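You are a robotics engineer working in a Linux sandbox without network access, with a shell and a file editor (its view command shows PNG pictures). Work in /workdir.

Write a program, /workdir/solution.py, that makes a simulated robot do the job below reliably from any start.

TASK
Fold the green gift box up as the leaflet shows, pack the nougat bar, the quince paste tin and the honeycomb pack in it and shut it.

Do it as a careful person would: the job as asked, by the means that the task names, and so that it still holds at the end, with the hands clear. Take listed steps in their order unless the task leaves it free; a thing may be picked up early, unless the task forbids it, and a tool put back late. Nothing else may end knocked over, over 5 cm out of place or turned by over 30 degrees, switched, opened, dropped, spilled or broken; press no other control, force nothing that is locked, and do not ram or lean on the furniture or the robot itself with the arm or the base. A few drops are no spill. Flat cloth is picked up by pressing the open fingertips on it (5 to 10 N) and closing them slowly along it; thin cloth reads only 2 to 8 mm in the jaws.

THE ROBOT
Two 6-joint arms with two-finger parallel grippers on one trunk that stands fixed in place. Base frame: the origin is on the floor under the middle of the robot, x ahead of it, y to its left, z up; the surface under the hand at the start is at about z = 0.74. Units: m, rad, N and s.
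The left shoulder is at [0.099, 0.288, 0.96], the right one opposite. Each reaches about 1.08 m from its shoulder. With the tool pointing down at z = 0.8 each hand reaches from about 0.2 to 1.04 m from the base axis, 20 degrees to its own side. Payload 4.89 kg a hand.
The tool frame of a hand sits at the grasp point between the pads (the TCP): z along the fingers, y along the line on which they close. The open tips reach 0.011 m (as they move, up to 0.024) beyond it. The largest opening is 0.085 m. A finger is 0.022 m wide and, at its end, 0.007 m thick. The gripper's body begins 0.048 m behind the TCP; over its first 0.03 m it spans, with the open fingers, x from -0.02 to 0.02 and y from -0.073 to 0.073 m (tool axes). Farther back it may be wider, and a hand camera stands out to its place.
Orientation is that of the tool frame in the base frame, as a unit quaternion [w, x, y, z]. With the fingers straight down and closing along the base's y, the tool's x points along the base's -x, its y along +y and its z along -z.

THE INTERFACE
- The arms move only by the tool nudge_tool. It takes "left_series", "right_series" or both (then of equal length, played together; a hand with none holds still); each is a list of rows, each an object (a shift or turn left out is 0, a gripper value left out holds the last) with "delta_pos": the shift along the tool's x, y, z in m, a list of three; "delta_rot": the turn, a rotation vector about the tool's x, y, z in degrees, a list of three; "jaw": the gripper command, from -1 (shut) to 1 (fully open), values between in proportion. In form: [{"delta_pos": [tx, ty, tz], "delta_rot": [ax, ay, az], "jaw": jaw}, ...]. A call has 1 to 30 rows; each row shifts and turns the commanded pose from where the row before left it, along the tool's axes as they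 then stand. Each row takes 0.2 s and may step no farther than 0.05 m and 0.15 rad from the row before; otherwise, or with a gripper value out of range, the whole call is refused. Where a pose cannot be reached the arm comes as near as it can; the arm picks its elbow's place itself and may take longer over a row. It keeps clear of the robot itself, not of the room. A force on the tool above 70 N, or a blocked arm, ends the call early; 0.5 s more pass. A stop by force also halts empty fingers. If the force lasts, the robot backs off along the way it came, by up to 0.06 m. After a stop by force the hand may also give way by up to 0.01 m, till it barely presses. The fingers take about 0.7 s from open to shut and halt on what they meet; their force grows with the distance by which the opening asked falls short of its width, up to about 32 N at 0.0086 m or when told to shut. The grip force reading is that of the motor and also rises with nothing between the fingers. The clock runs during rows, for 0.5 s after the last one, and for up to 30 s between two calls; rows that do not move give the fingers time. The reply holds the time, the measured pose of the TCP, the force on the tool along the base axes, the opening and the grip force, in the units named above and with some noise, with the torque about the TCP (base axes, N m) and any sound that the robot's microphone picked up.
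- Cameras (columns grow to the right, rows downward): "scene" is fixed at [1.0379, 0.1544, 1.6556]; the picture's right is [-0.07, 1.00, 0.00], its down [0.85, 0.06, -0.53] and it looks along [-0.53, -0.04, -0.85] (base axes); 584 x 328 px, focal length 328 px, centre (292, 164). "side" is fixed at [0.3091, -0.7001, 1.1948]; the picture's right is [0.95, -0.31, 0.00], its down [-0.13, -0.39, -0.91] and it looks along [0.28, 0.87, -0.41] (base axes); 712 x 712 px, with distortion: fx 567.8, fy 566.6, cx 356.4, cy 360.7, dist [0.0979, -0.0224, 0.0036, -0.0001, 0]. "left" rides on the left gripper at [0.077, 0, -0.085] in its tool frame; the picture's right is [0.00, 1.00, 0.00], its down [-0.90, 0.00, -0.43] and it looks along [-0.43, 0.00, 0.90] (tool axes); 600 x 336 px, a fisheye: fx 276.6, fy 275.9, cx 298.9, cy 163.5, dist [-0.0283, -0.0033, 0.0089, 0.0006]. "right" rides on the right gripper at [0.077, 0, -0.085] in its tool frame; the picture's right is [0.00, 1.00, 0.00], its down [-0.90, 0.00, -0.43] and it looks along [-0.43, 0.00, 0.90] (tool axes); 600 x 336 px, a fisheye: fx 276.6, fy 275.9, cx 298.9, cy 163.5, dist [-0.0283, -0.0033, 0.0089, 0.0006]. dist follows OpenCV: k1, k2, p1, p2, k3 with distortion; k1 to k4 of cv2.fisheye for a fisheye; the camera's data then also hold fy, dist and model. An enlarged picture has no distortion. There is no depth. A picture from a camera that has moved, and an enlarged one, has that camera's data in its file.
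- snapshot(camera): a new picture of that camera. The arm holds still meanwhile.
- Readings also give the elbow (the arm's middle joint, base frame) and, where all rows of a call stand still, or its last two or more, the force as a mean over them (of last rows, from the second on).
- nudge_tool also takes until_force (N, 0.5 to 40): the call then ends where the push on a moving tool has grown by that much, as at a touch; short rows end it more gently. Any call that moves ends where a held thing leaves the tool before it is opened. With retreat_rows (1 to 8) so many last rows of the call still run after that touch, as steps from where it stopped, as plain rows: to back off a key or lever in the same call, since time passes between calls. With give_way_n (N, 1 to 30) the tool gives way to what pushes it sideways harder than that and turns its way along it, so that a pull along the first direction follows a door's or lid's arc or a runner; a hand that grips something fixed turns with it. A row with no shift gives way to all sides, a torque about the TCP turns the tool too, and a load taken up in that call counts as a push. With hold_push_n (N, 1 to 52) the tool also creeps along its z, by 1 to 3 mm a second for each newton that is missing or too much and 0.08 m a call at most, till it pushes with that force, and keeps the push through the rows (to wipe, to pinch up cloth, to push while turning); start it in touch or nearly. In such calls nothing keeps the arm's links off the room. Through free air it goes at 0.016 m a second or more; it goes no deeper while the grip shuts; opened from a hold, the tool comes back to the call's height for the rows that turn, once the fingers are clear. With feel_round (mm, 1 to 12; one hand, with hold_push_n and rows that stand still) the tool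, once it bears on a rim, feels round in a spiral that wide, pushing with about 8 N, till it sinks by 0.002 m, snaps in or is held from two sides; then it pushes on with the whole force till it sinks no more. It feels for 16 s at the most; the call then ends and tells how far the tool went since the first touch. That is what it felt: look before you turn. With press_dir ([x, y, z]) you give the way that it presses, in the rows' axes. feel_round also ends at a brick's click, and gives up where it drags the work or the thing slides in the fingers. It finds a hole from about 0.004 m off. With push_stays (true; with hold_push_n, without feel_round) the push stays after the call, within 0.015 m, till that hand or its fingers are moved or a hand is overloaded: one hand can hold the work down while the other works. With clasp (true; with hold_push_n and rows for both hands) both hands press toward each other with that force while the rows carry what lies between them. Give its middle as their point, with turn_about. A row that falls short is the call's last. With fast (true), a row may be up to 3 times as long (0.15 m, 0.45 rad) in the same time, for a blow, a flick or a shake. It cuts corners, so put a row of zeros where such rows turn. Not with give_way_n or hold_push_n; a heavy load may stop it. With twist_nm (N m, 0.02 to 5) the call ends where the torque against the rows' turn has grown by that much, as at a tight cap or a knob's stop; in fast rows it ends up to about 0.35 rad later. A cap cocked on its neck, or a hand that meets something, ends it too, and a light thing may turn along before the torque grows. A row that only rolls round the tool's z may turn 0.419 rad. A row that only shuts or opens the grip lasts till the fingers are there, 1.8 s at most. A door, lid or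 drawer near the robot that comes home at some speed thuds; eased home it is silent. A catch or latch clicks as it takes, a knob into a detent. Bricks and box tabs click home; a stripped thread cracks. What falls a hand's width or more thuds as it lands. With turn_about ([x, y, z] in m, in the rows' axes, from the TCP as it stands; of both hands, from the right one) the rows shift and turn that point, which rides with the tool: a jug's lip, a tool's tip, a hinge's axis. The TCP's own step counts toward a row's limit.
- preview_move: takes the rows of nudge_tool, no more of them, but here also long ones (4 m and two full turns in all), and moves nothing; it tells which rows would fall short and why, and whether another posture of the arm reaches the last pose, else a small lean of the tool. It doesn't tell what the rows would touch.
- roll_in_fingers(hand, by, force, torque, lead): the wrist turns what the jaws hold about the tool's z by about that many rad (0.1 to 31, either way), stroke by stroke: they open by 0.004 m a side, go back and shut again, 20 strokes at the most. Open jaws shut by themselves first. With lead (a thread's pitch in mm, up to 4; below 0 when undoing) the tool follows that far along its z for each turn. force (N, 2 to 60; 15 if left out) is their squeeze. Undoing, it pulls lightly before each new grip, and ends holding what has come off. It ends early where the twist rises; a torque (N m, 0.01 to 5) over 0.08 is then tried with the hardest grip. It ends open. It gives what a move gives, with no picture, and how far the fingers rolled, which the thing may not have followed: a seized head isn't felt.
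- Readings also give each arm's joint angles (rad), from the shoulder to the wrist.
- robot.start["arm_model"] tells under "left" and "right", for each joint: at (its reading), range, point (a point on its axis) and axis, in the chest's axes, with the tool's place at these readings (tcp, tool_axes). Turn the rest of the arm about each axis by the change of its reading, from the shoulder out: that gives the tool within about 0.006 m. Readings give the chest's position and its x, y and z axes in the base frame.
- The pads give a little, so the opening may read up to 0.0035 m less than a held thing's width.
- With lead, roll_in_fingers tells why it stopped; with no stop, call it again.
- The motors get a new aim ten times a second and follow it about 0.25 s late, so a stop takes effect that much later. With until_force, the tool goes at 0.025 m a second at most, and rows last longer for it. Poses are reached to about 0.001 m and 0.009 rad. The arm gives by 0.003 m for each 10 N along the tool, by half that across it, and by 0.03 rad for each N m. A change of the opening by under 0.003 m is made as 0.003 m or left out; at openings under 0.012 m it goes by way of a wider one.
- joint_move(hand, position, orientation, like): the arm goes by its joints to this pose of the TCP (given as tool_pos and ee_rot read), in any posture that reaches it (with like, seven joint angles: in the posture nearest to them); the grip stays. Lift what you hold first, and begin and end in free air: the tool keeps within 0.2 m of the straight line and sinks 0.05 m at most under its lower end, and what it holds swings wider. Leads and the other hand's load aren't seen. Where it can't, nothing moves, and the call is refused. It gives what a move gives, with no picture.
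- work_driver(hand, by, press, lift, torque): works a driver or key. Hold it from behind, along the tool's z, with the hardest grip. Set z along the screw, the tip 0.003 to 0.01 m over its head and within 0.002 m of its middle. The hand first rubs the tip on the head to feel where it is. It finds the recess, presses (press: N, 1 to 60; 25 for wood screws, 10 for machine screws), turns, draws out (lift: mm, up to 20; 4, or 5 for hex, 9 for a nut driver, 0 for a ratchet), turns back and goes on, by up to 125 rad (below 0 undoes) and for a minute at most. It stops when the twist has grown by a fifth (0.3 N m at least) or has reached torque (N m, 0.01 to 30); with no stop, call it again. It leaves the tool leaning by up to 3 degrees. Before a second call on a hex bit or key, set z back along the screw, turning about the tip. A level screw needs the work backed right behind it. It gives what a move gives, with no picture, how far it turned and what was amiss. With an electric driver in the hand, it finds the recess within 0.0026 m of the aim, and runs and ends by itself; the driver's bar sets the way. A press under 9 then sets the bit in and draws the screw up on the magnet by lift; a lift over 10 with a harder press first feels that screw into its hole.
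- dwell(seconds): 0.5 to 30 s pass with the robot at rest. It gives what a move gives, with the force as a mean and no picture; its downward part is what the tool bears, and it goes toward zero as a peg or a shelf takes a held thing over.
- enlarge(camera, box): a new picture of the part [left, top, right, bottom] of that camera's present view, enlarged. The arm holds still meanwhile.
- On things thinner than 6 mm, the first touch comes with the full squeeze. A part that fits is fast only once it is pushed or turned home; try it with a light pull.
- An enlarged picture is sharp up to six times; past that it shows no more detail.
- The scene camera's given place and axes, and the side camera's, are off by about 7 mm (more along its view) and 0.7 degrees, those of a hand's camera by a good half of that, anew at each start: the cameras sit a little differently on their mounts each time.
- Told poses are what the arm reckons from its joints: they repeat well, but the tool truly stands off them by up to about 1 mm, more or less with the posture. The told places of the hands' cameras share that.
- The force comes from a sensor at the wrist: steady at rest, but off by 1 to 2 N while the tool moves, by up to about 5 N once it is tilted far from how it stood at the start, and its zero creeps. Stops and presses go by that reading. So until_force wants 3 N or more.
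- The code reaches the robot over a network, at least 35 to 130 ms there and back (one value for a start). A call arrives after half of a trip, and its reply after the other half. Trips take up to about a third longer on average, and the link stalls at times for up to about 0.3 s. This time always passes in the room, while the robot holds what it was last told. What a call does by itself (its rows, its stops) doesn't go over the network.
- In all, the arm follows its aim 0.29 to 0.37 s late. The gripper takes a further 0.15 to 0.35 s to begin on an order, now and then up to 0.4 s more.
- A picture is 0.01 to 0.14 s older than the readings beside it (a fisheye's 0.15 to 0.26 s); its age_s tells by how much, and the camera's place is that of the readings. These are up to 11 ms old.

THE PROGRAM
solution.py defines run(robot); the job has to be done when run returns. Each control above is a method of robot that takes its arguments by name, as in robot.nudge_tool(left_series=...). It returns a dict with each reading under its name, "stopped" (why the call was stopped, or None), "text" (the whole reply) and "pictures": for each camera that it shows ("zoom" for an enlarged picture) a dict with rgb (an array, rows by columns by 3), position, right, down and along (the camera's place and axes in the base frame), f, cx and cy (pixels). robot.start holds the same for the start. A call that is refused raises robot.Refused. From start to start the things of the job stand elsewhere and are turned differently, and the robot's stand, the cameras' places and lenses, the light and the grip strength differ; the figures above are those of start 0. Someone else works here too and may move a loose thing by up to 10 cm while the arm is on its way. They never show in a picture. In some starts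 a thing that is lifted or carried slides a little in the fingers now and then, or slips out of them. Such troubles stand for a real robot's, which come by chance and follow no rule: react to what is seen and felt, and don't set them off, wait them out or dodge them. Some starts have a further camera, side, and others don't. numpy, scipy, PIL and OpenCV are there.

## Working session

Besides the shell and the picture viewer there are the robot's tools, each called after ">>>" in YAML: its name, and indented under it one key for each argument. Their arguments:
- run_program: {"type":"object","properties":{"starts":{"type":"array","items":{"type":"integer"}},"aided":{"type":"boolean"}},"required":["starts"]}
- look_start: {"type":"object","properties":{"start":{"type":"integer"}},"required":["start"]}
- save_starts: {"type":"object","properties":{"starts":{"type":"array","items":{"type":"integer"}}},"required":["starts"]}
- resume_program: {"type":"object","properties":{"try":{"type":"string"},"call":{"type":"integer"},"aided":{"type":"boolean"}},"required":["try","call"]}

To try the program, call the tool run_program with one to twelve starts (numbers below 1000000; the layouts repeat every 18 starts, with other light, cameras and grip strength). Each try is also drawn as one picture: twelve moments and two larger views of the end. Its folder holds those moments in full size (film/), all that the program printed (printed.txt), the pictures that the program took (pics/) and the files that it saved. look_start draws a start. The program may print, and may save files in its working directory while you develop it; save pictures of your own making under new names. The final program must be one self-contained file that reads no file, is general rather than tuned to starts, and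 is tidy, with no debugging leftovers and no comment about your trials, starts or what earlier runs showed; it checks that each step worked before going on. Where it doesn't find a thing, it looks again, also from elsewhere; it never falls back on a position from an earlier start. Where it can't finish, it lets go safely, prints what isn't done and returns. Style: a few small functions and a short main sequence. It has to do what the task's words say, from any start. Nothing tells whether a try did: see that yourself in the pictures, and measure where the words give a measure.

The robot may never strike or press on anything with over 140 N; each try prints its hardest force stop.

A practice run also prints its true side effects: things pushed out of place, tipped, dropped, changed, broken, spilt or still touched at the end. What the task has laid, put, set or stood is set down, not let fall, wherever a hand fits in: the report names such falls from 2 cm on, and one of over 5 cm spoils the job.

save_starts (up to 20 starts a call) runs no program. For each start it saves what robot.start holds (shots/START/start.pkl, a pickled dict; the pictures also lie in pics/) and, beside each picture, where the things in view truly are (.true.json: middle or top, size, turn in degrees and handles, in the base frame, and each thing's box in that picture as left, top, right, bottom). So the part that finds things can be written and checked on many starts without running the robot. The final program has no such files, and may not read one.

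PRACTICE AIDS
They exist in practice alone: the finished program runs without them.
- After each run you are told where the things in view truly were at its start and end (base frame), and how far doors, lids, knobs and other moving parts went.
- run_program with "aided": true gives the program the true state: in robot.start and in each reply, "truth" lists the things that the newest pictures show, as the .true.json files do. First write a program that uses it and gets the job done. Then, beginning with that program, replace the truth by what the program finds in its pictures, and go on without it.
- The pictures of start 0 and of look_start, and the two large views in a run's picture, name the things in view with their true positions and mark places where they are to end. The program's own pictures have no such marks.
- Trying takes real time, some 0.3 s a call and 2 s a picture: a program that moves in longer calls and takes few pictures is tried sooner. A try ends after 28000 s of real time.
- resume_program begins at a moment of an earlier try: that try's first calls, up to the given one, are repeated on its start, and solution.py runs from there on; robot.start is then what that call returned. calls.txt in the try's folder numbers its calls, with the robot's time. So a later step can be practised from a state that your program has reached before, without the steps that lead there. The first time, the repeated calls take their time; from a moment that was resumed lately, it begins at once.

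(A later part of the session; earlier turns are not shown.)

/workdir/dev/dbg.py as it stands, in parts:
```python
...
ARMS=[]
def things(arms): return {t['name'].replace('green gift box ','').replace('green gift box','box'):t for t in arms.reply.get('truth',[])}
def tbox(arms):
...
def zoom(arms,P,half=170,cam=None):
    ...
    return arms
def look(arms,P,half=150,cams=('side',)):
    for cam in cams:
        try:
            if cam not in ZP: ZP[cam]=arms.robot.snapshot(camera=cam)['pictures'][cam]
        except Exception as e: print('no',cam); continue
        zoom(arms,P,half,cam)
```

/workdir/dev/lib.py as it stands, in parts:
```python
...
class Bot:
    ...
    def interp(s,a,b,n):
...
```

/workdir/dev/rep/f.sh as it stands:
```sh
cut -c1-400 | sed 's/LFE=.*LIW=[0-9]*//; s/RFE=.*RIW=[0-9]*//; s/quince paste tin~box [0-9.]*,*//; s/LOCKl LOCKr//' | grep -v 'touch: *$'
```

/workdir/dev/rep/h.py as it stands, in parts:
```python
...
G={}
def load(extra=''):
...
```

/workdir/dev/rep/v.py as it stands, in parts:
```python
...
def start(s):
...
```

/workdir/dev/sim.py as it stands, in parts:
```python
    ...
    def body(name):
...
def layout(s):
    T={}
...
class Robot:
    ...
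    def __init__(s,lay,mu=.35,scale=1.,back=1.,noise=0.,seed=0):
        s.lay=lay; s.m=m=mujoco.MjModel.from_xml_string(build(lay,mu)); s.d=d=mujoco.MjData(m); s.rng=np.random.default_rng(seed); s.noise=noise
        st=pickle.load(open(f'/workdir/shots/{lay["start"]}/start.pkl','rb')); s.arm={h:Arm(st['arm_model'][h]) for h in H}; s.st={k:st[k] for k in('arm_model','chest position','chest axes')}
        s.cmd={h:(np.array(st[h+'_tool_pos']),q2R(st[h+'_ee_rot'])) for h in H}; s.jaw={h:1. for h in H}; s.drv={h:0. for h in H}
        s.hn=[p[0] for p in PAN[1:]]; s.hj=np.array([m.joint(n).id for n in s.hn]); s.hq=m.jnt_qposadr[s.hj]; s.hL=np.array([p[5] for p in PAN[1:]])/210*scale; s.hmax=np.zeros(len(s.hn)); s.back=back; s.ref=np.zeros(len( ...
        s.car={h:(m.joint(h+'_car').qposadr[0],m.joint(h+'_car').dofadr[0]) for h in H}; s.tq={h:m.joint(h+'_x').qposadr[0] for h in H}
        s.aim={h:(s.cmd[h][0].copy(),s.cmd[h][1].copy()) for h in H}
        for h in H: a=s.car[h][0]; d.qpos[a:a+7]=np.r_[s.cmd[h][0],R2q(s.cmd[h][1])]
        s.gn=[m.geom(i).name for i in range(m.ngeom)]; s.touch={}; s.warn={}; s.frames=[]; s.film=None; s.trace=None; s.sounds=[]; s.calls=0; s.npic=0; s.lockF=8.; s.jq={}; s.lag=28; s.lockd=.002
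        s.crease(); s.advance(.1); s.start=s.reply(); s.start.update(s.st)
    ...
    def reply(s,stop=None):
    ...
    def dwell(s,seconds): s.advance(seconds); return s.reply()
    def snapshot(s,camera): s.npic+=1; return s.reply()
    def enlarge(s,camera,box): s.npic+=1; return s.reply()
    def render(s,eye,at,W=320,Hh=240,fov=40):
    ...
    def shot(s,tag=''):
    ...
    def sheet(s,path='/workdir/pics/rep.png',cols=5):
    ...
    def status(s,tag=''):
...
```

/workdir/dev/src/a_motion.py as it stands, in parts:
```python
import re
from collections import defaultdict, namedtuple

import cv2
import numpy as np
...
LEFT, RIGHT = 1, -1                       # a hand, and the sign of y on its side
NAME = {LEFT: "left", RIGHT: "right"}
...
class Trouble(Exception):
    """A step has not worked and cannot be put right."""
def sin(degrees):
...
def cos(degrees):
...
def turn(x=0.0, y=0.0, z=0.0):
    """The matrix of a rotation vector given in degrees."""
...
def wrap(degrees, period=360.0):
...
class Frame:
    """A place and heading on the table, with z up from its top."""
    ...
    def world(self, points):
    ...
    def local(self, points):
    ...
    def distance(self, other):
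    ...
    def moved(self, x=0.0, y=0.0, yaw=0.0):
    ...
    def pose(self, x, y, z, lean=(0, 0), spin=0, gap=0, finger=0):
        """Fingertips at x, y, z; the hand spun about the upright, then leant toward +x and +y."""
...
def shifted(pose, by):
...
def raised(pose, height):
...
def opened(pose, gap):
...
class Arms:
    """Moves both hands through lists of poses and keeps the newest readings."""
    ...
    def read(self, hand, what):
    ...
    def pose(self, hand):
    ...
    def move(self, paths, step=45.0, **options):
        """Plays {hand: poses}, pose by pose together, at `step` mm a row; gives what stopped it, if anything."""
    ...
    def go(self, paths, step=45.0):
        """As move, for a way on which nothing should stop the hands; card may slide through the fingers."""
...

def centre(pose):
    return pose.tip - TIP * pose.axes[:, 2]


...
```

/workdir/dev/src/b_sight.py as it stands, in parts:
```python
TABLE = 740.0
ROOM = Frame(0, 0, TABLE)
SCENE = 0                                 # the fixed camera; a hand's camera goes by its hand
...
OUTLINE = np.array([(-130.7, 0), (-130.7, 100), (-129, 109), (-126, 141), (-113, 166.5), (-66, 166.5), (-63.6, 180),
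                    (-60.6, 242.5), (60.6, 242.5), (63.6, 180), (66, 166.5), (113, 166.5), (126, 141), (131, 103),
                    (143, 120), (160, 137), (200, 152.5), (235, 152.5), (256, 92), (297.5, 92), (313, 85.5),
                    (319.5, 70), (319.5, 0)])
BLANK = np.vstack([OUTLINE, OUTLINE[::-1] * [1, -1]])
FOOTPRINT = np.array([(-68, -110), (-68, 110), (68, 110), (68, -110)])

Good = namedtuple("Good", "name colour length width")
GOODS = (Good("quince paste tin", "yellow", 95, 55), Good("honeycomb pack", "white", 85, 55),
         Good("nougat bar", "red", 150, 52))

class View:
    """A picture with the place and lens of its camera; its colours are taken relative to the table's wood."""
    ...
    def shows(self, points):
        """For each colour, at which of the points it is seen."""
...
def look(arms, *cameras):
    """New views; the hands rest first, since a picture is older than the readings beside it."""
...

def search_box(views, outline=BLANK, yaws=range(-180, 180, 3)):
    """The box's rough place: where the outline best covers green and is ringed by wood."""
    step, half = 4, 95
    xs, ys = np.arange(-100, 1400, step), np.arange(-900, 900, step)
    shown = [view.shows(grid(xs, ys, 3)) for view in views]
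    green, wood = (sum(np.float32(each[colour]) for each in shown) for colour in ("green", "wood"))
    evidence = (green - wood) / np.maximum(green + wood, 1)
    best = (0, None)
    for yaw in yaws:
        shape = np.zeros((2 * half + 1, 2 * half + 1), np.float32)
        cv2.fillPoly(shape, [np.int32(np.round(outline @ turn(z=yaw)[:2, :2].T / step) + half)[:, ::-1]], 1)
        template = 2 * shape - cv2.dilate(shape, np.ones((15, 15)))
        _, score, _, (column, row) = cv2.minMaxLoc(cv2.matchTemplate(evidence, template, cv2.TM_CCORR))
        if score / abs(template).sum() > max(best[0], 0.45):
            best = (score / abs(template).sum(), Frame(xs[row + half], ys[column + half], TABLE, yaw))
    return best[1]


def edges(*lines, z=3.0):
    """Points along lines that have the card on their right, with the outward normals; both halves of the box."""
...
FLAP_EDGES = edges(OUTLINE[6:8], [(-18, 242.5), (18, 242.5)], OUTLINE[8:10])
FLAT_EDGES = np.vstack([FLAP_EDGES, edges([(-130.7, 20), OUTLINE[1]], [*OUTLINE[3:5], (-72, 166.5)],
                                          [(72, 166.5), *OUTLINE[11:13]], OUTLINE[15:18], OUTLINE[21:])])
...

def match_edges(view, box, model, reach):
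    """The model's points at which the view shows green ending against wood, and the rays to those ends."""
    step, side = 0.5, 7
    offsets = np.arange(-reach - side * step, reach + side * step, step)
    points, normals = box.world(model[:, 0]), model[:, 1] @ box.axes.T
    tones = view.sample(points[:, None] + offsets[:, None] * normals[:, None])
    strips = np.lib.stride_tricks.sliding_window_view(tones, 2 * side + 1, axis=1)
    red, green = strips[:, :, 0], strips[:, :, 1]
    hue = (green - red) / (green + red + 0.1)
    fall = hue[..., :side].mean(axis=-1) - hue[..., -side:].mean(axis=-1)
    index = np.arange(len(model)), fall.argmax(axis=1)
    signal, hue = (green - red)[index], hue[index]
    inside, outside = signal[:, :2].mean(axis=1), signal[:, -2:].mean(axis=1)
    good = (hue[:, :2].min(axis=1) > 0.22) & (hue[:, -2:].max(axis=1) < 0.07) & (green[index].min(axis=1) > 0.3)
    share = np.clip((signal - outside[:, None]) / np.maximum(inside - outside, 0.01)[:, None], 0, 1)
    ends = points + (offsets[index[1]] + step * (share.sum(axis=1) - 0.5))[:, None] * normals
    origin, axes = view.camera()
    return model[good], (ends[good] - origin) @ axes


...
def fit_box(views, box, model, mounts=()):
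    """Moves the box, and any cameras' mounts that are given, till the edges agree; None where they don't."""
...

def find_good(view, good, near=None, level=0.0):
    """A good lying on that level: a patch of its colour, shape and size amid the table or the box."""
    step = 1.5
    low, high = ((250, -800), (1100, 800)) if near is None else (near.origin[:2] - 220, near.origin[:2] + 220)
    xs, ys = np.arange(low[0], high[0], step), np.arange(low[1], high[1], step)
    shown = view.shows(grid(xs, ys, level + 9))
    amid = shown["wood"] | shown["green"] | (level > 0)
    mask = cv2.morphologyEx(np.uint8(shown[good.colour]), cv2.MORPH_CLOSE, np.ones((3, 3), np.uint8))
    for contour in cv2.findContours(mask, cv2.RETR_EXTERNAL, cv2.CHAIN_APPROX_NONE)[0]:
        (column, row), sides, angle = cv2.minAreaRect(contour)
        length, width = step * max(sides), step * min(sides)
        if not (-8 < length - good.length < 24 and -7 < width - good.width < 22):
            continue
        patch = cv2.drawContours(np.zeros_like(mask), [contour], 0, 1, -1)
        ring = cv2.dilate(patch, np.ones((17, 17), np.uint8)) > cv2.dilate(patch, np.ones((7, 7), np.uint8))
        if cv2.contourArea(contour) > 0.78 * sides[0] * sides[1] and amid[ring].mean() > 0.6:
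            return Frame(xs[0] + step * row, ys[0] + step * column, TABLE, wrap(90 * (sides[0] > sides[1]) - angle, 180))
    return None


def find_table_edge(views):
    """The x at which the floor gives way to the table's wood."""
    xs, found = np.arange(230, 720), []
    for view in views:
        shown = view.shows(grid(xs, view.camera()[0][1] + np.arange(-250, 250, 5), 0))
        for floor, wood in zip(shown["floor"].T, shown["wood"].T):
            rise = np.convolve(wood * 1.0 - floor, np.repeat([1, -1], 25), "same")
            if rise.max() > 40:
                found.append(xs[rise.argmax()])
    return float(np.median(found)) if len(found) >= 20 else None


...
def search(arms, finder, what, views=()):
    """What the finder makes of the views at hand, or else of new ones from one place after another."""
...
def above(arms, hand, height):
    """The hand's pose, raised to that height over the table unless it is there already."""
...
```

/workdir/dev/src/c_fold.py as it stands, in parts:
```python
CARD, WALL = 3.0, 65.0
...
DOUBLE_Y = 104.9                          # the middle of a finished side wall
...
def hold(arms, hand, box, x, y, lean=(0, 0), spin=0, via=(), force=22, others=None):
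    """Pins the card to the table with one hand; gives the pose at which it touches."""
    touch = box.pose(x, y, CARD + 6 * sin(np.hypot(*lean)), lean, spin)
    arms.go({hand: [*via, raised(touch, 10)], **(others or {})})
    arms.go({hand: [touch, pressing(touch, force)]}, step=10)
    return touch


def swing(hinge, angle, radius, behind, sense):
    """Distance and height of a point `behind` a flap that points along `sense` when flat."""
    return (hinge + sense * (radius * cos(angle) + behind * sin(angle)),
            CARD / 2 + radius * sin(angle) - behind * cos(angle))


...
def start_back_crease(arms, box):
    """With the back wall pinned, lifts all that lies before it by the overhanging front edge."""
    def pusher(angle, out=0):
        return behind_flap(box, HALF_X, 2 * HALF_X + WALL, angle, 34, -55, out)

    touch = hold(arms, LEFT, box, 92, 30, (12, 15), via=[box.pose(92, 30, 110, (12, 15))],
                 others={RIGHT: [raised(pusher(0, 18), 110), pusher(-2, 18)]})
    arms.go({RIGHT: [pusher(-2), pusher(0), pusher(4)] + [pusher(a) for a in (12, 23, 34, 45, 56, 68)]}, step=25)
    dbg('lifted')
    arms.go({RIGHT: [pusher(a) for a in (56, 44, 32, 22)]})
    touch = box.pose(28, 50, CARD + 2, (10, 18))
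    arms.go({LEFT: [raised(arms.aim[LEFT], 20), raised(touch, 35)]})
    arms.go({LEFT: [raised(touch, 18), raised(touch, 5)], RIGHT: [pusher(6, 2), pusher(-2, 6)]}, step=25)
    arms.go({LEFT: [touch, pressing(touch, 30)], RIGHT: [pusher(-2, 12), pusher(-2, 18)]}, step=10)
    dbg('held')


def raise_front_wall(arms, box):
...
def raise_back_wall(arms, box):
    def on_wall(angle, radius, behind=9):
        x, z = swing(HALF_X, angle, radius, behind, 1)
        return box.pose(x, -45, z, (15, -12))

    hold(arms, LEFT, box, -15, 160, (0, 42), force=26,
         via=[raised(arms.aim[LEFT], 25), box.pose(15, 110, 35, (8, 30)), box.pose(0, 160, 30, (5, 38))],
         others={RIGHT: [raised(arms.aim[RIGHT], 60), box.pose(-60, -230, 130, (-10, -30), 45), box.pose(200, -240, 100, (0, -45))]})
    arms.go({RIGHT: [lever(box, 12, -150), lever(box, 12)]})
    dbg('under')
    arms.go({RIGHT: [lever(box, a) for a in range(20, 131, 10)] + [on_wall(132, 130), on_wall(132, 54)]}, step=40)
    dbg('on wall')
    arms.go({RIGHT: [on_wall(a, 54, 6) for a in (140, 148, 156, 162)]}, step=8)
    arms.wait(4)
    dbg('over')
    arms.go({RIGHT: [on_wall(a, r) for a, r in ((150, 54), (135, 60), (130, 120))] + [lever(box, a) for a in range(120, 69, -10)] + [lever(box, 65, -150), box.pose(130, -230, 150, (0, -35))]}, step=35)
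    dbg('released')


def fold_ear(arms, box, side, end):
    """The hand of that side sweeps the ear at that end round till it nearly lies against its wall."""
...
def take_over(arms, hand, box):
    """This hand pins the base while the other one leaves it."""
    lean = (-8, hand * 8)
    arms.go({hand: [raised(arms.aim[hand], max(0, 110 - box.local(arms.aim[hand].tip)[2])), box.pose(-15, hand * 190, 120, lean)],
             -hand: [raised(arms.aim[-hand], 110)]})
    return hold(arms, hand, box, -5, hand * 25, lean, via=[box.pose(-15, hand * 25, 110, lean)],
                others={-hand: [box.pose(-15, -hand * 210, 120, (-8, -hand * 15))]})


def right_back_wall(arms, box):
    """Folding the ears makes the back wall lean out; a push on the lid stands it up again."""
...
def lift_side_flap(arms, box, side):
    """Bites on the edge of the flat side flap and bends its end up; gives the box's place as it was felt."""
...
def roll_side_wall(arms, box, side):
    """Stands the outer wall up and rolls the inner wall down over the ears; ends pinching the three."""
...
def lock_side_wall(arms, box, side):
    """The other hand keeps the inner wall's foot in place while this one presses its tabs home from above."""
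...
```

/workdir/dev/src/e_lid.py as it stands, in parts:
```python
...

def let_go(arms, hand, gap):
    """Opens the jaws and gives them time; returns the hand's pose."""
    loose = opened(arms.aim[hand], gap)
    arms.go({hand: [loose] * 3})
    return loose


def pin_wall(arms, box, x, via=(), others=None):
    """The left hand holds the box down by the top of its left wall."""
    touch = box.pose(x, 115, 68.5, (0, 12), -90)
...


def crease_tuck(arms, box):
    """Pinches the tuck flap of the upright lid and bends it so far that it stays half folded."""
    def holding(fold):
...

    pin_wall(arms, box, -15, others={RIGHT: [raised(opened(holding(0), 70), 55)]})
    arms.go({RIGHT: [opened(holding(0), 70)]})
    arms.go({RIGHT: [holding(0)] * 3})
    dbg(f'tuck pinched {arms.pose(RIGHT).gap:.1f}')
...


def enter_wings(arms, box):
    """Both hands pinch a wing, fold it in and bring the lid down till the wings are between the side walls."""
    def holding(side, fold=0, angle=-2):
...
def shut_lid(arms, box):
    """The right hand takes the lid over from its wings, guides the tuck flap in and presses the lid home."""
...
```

```bash
cd /workdir/dev/src; python3 - <<'E'
s=open('b_sight.py').read()
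s=s.replace('''def search_box(views, outline=BLANK, yaws=range(-180, 180, 3)):
    """The box's rough place: where the outline best covers green and is ringed by wood."""''','''def search_box(views, shape):
    """The box's rough place: where its outline best covers green and is ringed by wood."""''')
s=s.replace("for yaw in yaws:","for yaw in shape.yaws:").replace('''        shape = np.zeros((2 * half + 1, 2 * half + 1), np.float32)
        cv2.fillPoly(shape, [np.int32(np.round(outline @ turn(z=yaw)[:2, :2].T / step) + half)[:, ::-1]], 1)
        template = 2 * shape - cv2.dilate(shape, np.ones((15, 15)))
''','''        corners = np.int32(np.round(shape.outline @ turn(z=yaw)[:2, :2].T / step) + half)
        area = cv2.fillPoly(np.zeros((2 * half + 1, 2 * half + 1), np.float32), [corners[:, ::-1]], 1)
        template = 2 * area - cv2.dilate(area, np.ones((15, 15)))
''')
s=s.replace('''BLANK = np.vstack([OUTLINE, OUTLINE[::-1] * [1, -1]])
FOOTPRINT = np.array([(-68, -110), (-68, 110), (68, 110), (68, -110)])

''','''
Shape = namedtuple("Shape", "outline yaws edges")
''')
a=s.index('FLAT_EDGES = '); b=s.index('def match_edges')
s=s[:a]+'''FLAT = Shape(np.vstack([OUTLINE, OUTLINE[::-1] * [1, -1]]), range(-180, 180, 3),
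             np.vstack([FLAP_EDGES, edges([(-130.7, 20), OUTLINE[1]], [*OUTLINE[3:5], (-72, 166.5)],
                                          [(72, 166.5), *OUTLINE[11:13]], OUTLINE[15:18], OUTLINE[21:])]))
BUILT = Shape(np.array([(-68, -110), (-68, 110), (68, 110), (68, -110)]), range(-45, 46, 3),
              edges([(-68, 10), (-68, 100)], [(-60, 110), (60, 110)], z=1.0))


'''+s[b:]
s=s.replace('''            return Frame(xs[0] + step * row, ys[0] + step * column, TABLE, wrap(90 * (sides[0] > sides[1]) - angle, 180))
''','''            yaw = wrap(90 * (sides[0] > sides[1]) - angle, 180)
            return Frame(xs[0] + step * row, ys[0] + step * column, TABLE + level, yaw)
''')
s=s.replace('''def find_good(view, good, near=None, level=0.0):''','''def good_in(view, good, near, level):''')
s=s.replace('''def find_table_edge''','''def find_good(views, good, near=None, level=0.0):
    """The good's place in the first of the views that shows it."""
    return next(filter(None, (good_in(view, good, near, level) for view in views)), None)


def find_table_edge''')
s+='''

def locate(arms, box, shape, lookout, hands=(LEFT, RIGHT)):
    """The box's place as the hands see it from their lookouts; it is sought afresh if it has been moved."""
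    for _ in range(3):
        arms.go({hand: [above(arms, hand, 100), lookout(box, hand)] for hand in hands})
        found = fit_box(look(arms, *hands), box, shape.edges)
        if found:
            return checked(found, 'locate')
        box = search(arms, partial(search_box, shape=shape), "the box")
    raise Trouble("the edges of the box could not be made out")


def survey(arms):
    """Finds the table's edge and the flat blank, and on the blank's edges how the hands' cameras are mounted."""
    views = [View(arms.robot.start["pictures"][NAME[hand]], arms.mounts[hand]) for hand in NAME]
    arms.go({hand: [ROOM.pose(440, hand * 230, 280)] for hand in NAME})
    views += look(arms, LEFT, RIGHT)
    overview = views + look(arms, SCENE)
    for _ in range(3):
        box = search(arms, partial(search_box, shape=FLAT), "the box", overview)
        note(f'coarse {box.origin} {box.yaw}')
        for height, spin in ((200, -90), (120, 50)):
            middle = Frame(*box.world([40, 0, 0]))
            arms.go({hand: [middle.pose(0, hand * 170, height, spin=hand * spin)] for hand in NAME})
            views += look(arms, LEFT, RIGHT)
        box = fit_box(views, box, FLAT.edges, [arms.mounts[hand] for hand in NAME])
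        note(f'mounts {arms.mounts[1]} {arms.mounts[-1]}')
        if box:
            return checked(box, 'survey'), search(arms, find_table_edge, "the table's edge", overview), views[::-1] + overview[-1:]
        views, overview = [], []
    raise Trouble("the edges of the flat box could not be made out")
'''
open('b_sight.py','w').write(s)
s=open('a_motion.py').read()
s=s.replace("import defaultdict, namedtuple\n","import defaultdict, namedtuple\nfrom functools import partial\n")
s=s.replace('''def centre(pose):''','''def let_go(arms, hand, gap):
    """Opens the jaws and gives them time; returns the hand's pose."""
    loose = opened(arms.aim[hand], gap)
    arms.go({hand: [loose] * 3})
    return loose


def centre(pose):''')
open('a_motion.py','w').write(s)
s=open('e_lid.py').read()
a=s.index('def let_go'); b=s.index('def pin_wall'); s=s[:a]+s[b:]
s=s.replace('''    pin_wall(arms, box, -15, others={RIGHT: [raised(opened(holding(0), 70), 55)]})
    arms.go({RIGHT: [opened(holding(0), 70)]})
''','''    pin_wall(arms, box, -15, others={RIGHT: [box.pose(-20, -190, 240, spin=45, gap=50), box.pose(50, -110, 290, spin=80, gap=70)]})
    arms.go({RIGHT: [raised(opened(holding(0), 70), 60), opened(holding(0), 70)]})
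''')
open('e_lid.py','w').write(s)
s=open('c_fold.py').read()
s=s.replace('''others={RIGHT: [raised(arms.aim[RIGHT], 60), box.pose(-60, -230, 130, (-10, -30), 45), box.pose(200, -240, 100, (0, -45))]})''','''others={RIGHT: [box.pose(100, -235, 115, (0, -22)), box.pose(200, -240, 100, (0, -45))]})''')
s=s.replace('''    arms.go({hand: [raised(arms.aim[hand], max(0, 110 - box.local(arms.aim[hand].tip)[2])), box.pose(-15, hand * 190, 120, lean)],
             -hand: [raised(arms.aim[-hand], 110)]})
    return hold(arms, hand, box, -5, hand * 25, lean, via=[box.pose(-15, hand * 25, 110, lean)],
                others={-hand: [box.pose(-15, -hand * 210, 120, (-8, -hand * 15))]})
''','''    arms.go({hand: [above(arms, hand, 110), box.pose(-15, hand * 190, 120, lean)], -hand: [above(arms, -hand, 110)]})
    hold(arms, hand, box, -5, hand * 25, lean, via=[box.pose(-15, hand * 25, 110, lean)],
         others={-hand: [box.pose(-15, -hand * 210, 120, (-8, -hand * 15)), over_flap(box, -hand)]})
''')
s=s.replace('''def swing(hinge''','''def over_flap(box, side):
    return box.pose(-5, side * 215, 120)


def inspect(arms, box, side):
    """The free hand looks at its side of the pinned box; gives the box's place and the view."""
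    if np.linalg.norm(arms.aim[side].tip - over_flap(box, side).tip) > 10:
        arms.go({side: [above(arms, side, 100), over_flap(box, side)]})
    views = look(arms, side)
    return checked(fit_box(views, box, FLAP_EDGES) or box, 'inspect'), views


def swing(hinge''')
s=s.replace('''    """Pins the card to the table with one hand; gives the pose at which it touches."""''','''    """Pins the card to the table with one hand."""''').replace('''step=10)
    return touch
''','''step=10)
''').replace("    touch = hold(arms, LEFT, box, 92, 30, (12, 15), via=[box.pose(92, 30, 110, (12, 15))],\n                 others","    hold(arms, LEFT, box, 92, 30, (12, 15), via=[box.pose(92, 30, 110, (12, 15))],\n         others")
open('c_fold.py','w').write(s)
E
cat > d_place.py <<'E'
THICK = 18.0                              # of each of the goods
SQUEEZE = 3.0                             # how much narrower than a good the jaws are told to close
NOTCH = np.array([79.8, 174.0])           # where shut fingertips fit between a side flap and an ear


def over(spot, height, gap):
    """The hand astride the short side of a good that lies at that spot."""
    return spot.pose(0, 0, height, gap=gap)


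def holds(arms, hand, good):
    return 1.2 < arms.pose(hand).gap - (good.width - SQUEEZE) < 7


def pick_up(arms, good, spot):
    """Grips the good with the nearer hand, following it if it has been moved; gives the hand and the good's place."""
    for _ in range(6):
        hand, level = LEFT if spot.origin[1] > 0 else RIGHT, spot.origin[2] - TABLE
        gap = good.width + (8 if level else 20)
        arms.go({hand: [above(arms, hand, 100), over(spot, 100, gap), over(spot, 65, gap)]})
        seen = find_good(look(arms, hand), good, spot, level)
        if seen and seen.distance(spot) < 25:
            seen = seen_good(seen, good)
            seen.turn_to(spot.yaw + wrap(seen.yaw - spot.yaw, 180))
            arms.go({hand: [over(seen, 40, gap), over(seen, 23, gap)]})
            if not arms.move({hand: [over(seen, 3, gap)]}, until_force=5):
                arms.go({hand: [over(seen, 3, good.width - SQUEEZE)] * 2})
                dbg(f'taken {arms.pose(hand).gap:.1f} {arms.read(hand, "gripper_force"):.1f}')
                if holds(arms, hand, good):
                    return hand, seen
                let_go(arms, hand, gap)
        elif not seen:
            arms.go({hand: [over(spot, 220, gap)]})
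            seen = search(arms, partial(find_good, good=good), f"the {good.name}", look(arms, hand))
        spot = seen
    raise Trouble(f"the {good.name} could not be picked up")


def carry(arms, hand, good, way, place=None):
    """Takes the held good along (spot, height) pairs and sets it down at the place; tells whether it stayed held."""
    gap = good.width - SQUEEZE
    held = not arms.move({hand: [over(*point, gap) for point in way]}, step=35) and holds(arms, hand, good)
    dbg(f'carried {arms.pose(hand).gap:.1f} {held}')
    if held and place:
        arms.go({hand: [over(place, 16, gap)]}, step=25)
        arms.move({hand: [over(place, 2, gap)]}, until_force=4)
        dbg('set down')
    if place or not held:
        let_go(arms, hand, good.width + 7)
        arms.go({hand: [above(arms, hand, 100)]}, step=30)
    return held


def under(arms, hand):
    """The spot on the table below the hand."""
    tip, axes, _ = arms.aim[hand]
    return Frame(*tip[:2], TABLE, np.degrees(np.arctan2(-axes[1, 0], -axes[0, 0])))


def clear_table(arms, box, goal, views):
    """Lays aside the goods that are in the way of the blank or of the folding hands; gives the places of all."""
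    def in_the_way(spot):
        corners = spot.world([(x * good.length / 2, y * good.width / 2, 0) for x in (-1, 0, 1) for y in (-1, 1)])
        depths = [cv2.pointPolygonTest(np.float32(FLAT.outline), place.local(corner)[:2], True)
                  for place in route for corner in corners]
        return abs(corners[:, 1]).min() < 400 or max(depths) > -25

    def is_free(spot):
        points = spot.world([[(x, y, 0) for x in range(-90, 91, 15) for y in (-45, 0, 45)]])
        on_table = np.any([shown["wood"] | shown[good.colour] for shown in (view.shows(points) for view in views)], axis=0)
        return (all(spot.distance(spots[other]) > 130 for other in GOODS if other != good)
                and on_table.mean() > 0.95 and not in_the_way(spot))

    spots = {good: search(arms, partial(find_good, good=good), f"the {good.name}", views) for good in GOODS}
    note('goods ' + ' '.join(f'{s.origin[:2]} {s.yaw:.0f}' for s in spots.values()))
    route = slide_route(box, goal)
    for good in sorted(GOODS, key=lambda each: -abs(spots[each].origin[1])):
        for _ in range(4):
            if not in_the_way(spots[good]):
                break
            side = np.sign(spots[good].origin[1])
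            slots = [Frame(x, side * y, TABLE) for x in np.arange(goal.origin[0], 870, 30) for y in range(440, 600, 35)]
            slot = next(filter(is_free, sorted(slots, key=spots[good].distance)), None)
            if not slot:
                raise Trouble(f"there is no room to lay the {good.name} aside")
            hand, spot = pick_up(arms, good, spots[good])
            spots[good] = slot if carry(arms, hand, good, [(spot, 28), (slot, 28)], slot) else under(arms, hand)
    return spots


def slide_route(box, goal):
    """The blank's places on its way: first it is shifted, then turned."""
    turning = wrap(goal.yaw - box.yaw)
    return ([Frame(*point, box.yaw) for point in np.linspace(box.origin, goal.origin, 2 + int(box.distance(goal) / 30))]
            + [Frame(*goal.origin, box.yaw + angle) for angle in np.linspace(0, turning, 2 + int(abs(turning) / 7))[1:]])


def next_slide(box, goal):
    """The notch for the left hand that lets the blank be turned farthest toward the goal, and the turn."""
    options = []
    for notch in NOTCH * [(-1, 1), (1, 1), (1, -1), (-1, -1)]:
        bearing = wrap(box.yaw + np.degrees(np.arctan2(notch[1], notch[0])))
        if 20 <= bearing <= 160:
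            options.append((notch, np.clip(wrap(goal.yaw - box.yaw), max(20 - bearing, -90), min(160 - bearing, 90))))
    return max(options, key=lambda option: abs(option[1]))


def place_blank(arms, box, goal):
    """With fingertips in two opposite notches of its edge, slides the blank till it lies at the goal."""
    def in_notch(place, hand, out=18, z=110):
        return place.pose(*hand * (notch + out * np.sign(notch)), z, spin=spin)

    for _ in range(8):
        notch, turning = next_slide(box, goal)
        spin = -180 * round((box.yaw + turning / 2) / 180)
        expected, box = box, locate(arms, box, FLAT, in_notch)
        if box.distance(goal) < 6 and abs(wrap(box.yaw - goal.yaw)) < 2:
            return box
        if box.distance(expected) < 15:
            route = slide_route(box, Frame(*goal.origin, expected.yaw + turning))
            arms.go({hand: [in_notch(box, hand, z=12)] for hand in NAME})
            arms.go({hand: [in_notch(box, hand, z=0.3), in_notch(box, hand, 0, 0.3)] for hand in NAME}, step=7)
            dbg('caged')
            arms.go({hand: [in_notch(place, hand, 0, 0.3) for place in route] for hand in NAME})
            box = route[-1]
            dbg('slid')
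            arms.go({hand: [in_notch(box, hand, 5, 0.3), in_notch(box, hand, 8, 25)] for hand in NAME})
    raise Trouble("the flat box could not be slid to the table's edge")


def beside(box, hand):
    return box.pose(-50, hand * 205, 125)


def move_box(arms, box, goal):
    """The left hand takes the open box by its wall and slides it to where the hands have room to shut it."""
    def astride_wall(place, z, gap):
        return opened(place.pose(-12, DOUBLE_Y, z, (-12, 0)), gap)

    for _ in range(3):
        box = locate(arms, box, BUILT, beside)
        if box.distance(goal) < 20 and abs(box.yaw - goal.yaw) < 4:
            return box
        arms.go({LEFT: [astride_wall(box, 95, 36), astride_wall(box, 48, 36)] + [astride_wall(box, 48, 7)] * 3,
                 RIGHT: [box.pose(-50, -300, 140)]})
        dbg(f'wall pinched {arms.pose(LEFT).gap:.1f}')
        arms.go({LEFT: [astride_wall(goal, 48, 7)]}, step=25)
        let_go(arms, LEFT, 30)
        box = goal
    raise Trouble("the box could not be slid into place")


def pack(arms, box, good, spot, layer):
    """Lays the good across the middle of the box, on those that are in it; gives the box's place."""
    level = CARD + layer * THICK
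    for _ in range(4):
        hand, spot = pick_up(arms, good, spot)
        way = [(spot, 28), (box.moved(-45, hand * 300, -hand * 60), 28)] if spot.origin[2] == TABLE else [(spot, 95 - level)]
        if carry(arms, hand, good, way):
            box = locate(arms, box, BUILT, beside, [-hand])
            place = Frame(*box.world([-3, 0, level]), box.yaw - hand * 90)
            if spot.origin[2] == TABLE:
                way = [(place.moved(-hand * hand * 225, -hand * 40), 92 - level), (place.moved(-60, -hand * 22), 92 - level)]
            carry(arms, hand, good, [*way, (place, 88 - level)], place)
        spot = under(arms, hand)
        if abs(box.local(spot.origin)[1]) < 200:
            arms.go({hand: [shifted(above(arms, hand, 115), box.axes @ [-35, hand * 50, 0]), beside(box, hand)]})
            packed = find_good(look(arms, hand, -hand), good, box, level)
            note(f'packed {packed and (box.local(packed.origin), packed.yaw)}')
            if packed and np.all(abs(box.local(packed.origin)[:2]) < 18) and abs(wrap(packed.yaw - box.yaw, 180)) > 78:
                return box
            spot = packed or spot
    raise Trouble(f"the {good.name} could not be laid in the box")
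E
cat > z_main.py <<'E'
def fold_box(arms, box):
    start_back_crease(arms, box)
    raise_front_wall(arms, box)
    box, views = inspect(arms, box, RIGHT)
    raise_back_wall(arms, box)
    for side in (LEFT, RIGHT):
        take_over(arms, -side, box)
        box, views = inspect(arms, box, side)
        fold_ear(arms, box, side, -1)
        fold_ear(arms, box, side, 1)
        if side == LEFT:
            box, views = inspect(arms, box, side)
    right_back_wall(arms, box)
    for side in (RIGHT, LEFT):
        if side == LEFT:
            take_over(arms, RIGHT, box)
        box, views = inspect(arms, box, side)
        felt = lift_side_flap(arms, box, side)
        checked(felt, 'felt')
        roll_side_wall(arms, felt, side)
        lock_side_wall(arms, felt, side)
        peek(arms, box)
    return box


def run(robot):
    arms = Arms(robot)
    begin(arms)
    box, edge, views = survey(arms)
    note(f'edge {edge}')
    goal = Frame(edge + 97, 0, TABLE)
    spots = clear_table(arms, box, goal, views)
    box = place_blank(arms, box, goal)
    box = fold_box(arms, box)
    box = move_box(arms, box, Frame(max(goal.origin[0], 620), 0, TABLE))
    for layer, good in enumerate(GOODS):
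        box = pack(arms, box, good, spots[good], layer)
    box = locate(arms, box, BUILT, beside)
    peek(arms, box)
    crease_tuck(arms, box)
    peek(arms, box)
    enter_wings(arms, box)
    peek(arms, box)
    shut_lid(arms, box)
    peek(arms, box)
    box = locate(arms, box, BUILT, beside)
E
python3 - <<'E'
s=open('b_sight.py').read()
s=s.replace('''GOODS = (Good("quince paste tin", "yellow", 95, 55), Good("honeycomb pack", "white", 85, 55),
         Good("nougat bar", "red", 150, 52))''','''GOODS = (Good("nougat bar", "red", 150, 52), Good("quince paste tin", "yellow", 95, 55),
         Good("honeycomb pack", "white", 85, 55))''')
s=s.replace('''            yaw = wrap(90 * (sides[0] > sides[1]) - angle, 180)
''','''            bias = near.yaw if near else 0
            yaw = bias + wrap(90 * (sides[0] > sides[1]) - angle - bias, 180)
''')
open('b_sight.py','w').write(s)
s=open('d_place.py').read()
s=s.replace("            seen.turn_to(spot.yaw + wrap(seen.yaw - spot.yaw, 180))\n","")
s=s.replace('''                way = [(place.moved(-hand * hand * 225, -hand * 40), 92 - level), (place.moved(-60, -hand * 22), 92 - level)]
            carry(arms, hand, good, [*way, (place, 88 - level)], place)''','''                way = [(box.moved(-45, hand * 225, -hand * 90), 92), (box.moved(-25, hand * 60, -hand * 90), 92)]
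            carry(arms, hand, good, [*way, (place, 88 - level)], place)''')
s=s.replace("find_good(look(arms, hand, -hand), good, box, level)","find_good(look(arms, hand, -hand), good, box.moved(yaw=-hand * 90), level)")
open('d_place.py','w').write(s)
E
cat >> ../dbg.py <<'E'
def begin(arms): ARMS[:]=[arms]; dbg('start')
def note(t): print('   .',t)
FALLBACK=True
def checked(box,tag):
    T=things(ARMS[0])
    if 'box' not in T: print('   . no truth',tag,box.origin[:2],round(box.yaw,1)); return box
    t=tbox(ARMS[0]); e=t.local(box.origin)[:2]; a=wrap(box.yaw-t.yaw); bad=FALLBACK and tag!='felt' and (np.abs(e).max()>4 or abs(a)>2)
    print(f'   . {tag} at',box.origin[:2],f'{box.yaw:.1f} error',e,f'{a:.1f}','FALLBACK'*bad); return t if bad else box
def seen_good(s,good):
    T=things(ARMS[0])
    if good.name not in T: return s
    t=T[good.name]; t=Frame(t['centre'][0]*1000,t['centre'][1]*1000,740,t['yaw']); print('   . good',good.name,'error',t.local(s.origin)[:2],f'{wrap(s.yaw-t.yaw,180):.1f}'); return s
def peek(arms,box):
    if hasattr(arms.robot,'sheet'): return
    for cam in ('side','scene'):
        if cam in arms.robot.start.get('pictures',{}): zoom(arms,box.world([0,0,70]),200,cam)
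E
cd ..; python3 - <<'E'
s=open('sim.py').read()
s=s.replace('''    def snapshot(s,camera): s.npic+=1; return s.reply()
''','''    rays={}
    def picture(s,camera):
        L=dict(s.lens[camera]); H_,W=L['rgb'].shape[:2]
        if camera in H:
            b=s.d.body(camera+'_tool'); R=b.xmat.reshape(3,3); a=np.radians(25.5)
            L.update(position=b.xpos+R@[.077,0,-.085],right=R@[0,1,0],down=R@[-np.cos(a),0,-np.sin(a)],along=R@[-np.sin(a),0,np.cos(a)])
        u,v=np.meshgrid((np.arange(W)-L['cx'])/L['f'],(np.arange(H_)-L['cy'])/L.get('fy',L['f'])); r=np.hypot(u,v)+1e-9
        if camera in H: th=np.linspace(0,1.4,500); t=np.interp(r,th*np.polyval([*L['dist'][::-1],1],th**2),th)
        else: t=np.arctan(r)
        A=np.column_stack([L[k] for k in('right','down','along')]); e=s.mount[camera]; eye=L['position']+A@e[:3]/1000; A=A@Rot.from_rotvec(e[3:],degrees=True).as_matrix()
        V=np.stack([u/r*np.sin(t),v/r*np.sin(t),np.cos(t)],-1)@A.T; n=W*H_; g=np.zeros(n,np.int32); dist=np.zeros(n); N=np.zeros(3*n)
        mujoco.mj_multiRay(s.m,s.d,eye,V.ravel(),np.array([1,0,0,0,0,0],np.uint8),True,-1,g,dist,N,n,10)
        pal=np.array([{'table':(125,95,71),'floor':(170,168,165),'leaflet':(200,205,215),'nougat bar':(150,35,45),'quince paste tin':(185,150,45),'honeycomb pack':(215,212,210),'stand':(40,40,45)}.get(k,(45,45,48) if '_' in k else (55,105,78)) for k in s.gn]+[(170,168,165)],float)
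        c=pal[g]*(.62+.38*np.abs(N.reshape(-1,3)[:,2]))[:,None]
        L['rgb']=np.clip(cv2.GaussianBlur(c.reshape(H_,W,3),(0,0),.8)+s.rng.normal(0,1.5,(H_,W,3)),0,255).astype(np.uint8); s.npic+=1
        cv2.imwrite(f'/tmp/rp/{s.npic:03d}_{camera}.png',L['rgb'][:,:,::-1]); return L
    def see(s):
        import os,shutil; shutil.rmtree('/tmp/rp',ignore_errors=True); os.makedirs('/tmp/rp')
        for h in H: s.m.geom(h+'_cam').group=s.m.geom(h+'_stalk').group=1
        s.mount={c:s.rng.normal(size=6)*[2.5,2.5,2.5,.25,.25,.25] for c in(*H,'scene')}; s.start['pictures']={c:s.picture(c) for c in s.mount}
    def snapshot(s,camera): return dict(s.reply(),pictures={camera:s.picture(camera)})
''').replace("s.st={k:st[k]","s.lens=st['pictures']; s.st={k:st[k]")
open('sim.py','w').write(s)
E
cat > rep/t7.py <<'E'
from h import *
import traceback
n=int(sys.argv[1]); M=load(); d=open('/workdir/dev/dbg.py').read(); exec(d,G); exec(open('/workdir/dev/src/z_main.py').read(),G)
r=sim.Robot(sim.layout(n),seed=n); r.view=[(-.35,-.55,.55,.0,0,.02,55)]; r.see(); print('mounts',r.mount)
def dbg(tag,*a): r.status(tag); r.shot(tag)
G['dbg']=dbg
if len(sys.argv)>2: exec(sys.argv[2],G)
try: G['run'](r)
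except BaseException: traceback.print_exc()
r.status('end'); r.shot('end'); r.sheet(f'/workdir/pics/rep{n}.png',cols=8); print('calls',r.calls,'pics',r.npic)
E
cd rep; time python3 t7.py 2 2>&1 | sh f.sh | cut -c1-260
```

```text
Traceback (most recent call last):
  File "/workdir/dev/rep/t7.py", line 8, in <module>
    try: G['run'](r)
         ~~~~~~~~^^^
  File "<string>", line 29, in run
  File "/workdir/dev/src/b_sight.py", line 235, in survey
    views += look(arms, LEFT, RIGHT)
TypeError: 'NoneType' object is not iterable
mounts {'left': array([-0.8,  1.9,  0.7, -0.1,  0.2, -0.1]), 'right': array([-0.8, -2. ,  1.1, -0. ,  0.1, -0.2]), 'scene': array([ 0.3, -2.2,  2.1,  0. ,  0.1,  0.1])}
[0s] start |  | box [0.668, -0.049, 0.7415] -117.0 0.0
no side
[2s] end |  | box [0.668, -0.049, 0.7415] -117.0 0.0
calls 3 pics 3
real	0m1.285s
user	0m1.191s
sys	0m0.150s
```

```bash
cd /workdir/dev; sed -i 's/^def look(/def look_zoom(/' dbg.py; cd rep; time python3 t7.py 2 2>&1 | sh f.sh | cut -c1-230
```

```text
Traceback (most recent call last):
  File "/workdir/dev/rep/t7.py", line 8, in <module>
    try: G['run'](r)
         ~~~~~~~~^^^
  File "<string>", line 29, in run
  File "/workdir/dev/src/b_sight.py", line 247, in survey
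    return checked(box, 'survey'), search(arms, find_table_edge, "the table's edge", overview), views[::-1] + overview[-1:]
           ~~~~~~~^^^^^^^^^^^^^^^
  File "<string>", line 41, in checked
TypeError: can't multiply sequence by non-int of type 'numpy.bool'
mounts {'left': array([-0.8,  1.9,  0.7, -0.1,  0.2, -0.1]), 'right': array([-0.8, -2. ,  1.1, -0. ,  0.1, -0.2]), 'scene': array([ 0.3, -2.2,  2.1,  0. ,  0.1,  0.1])}
[0s] start |  | box [0.668, -0.049, 0.7415] -117.0 0.0
   . coarse [668. -48. 740.] -117
   . fit 1361/1465 [842. 519.]
   . mounts [-1.4  1.9  0.8 -0.2  0.3 -0.1] [-0.9 -2.1  1.1 -0.1  0.2 -0.2]
[10s] end |  | box [0.668, -0.049, 0.7415] -117.0 0.0
calls 15 pics 10
real	0m3.538s
user	0m3.697s
sys	0m0.178s
```

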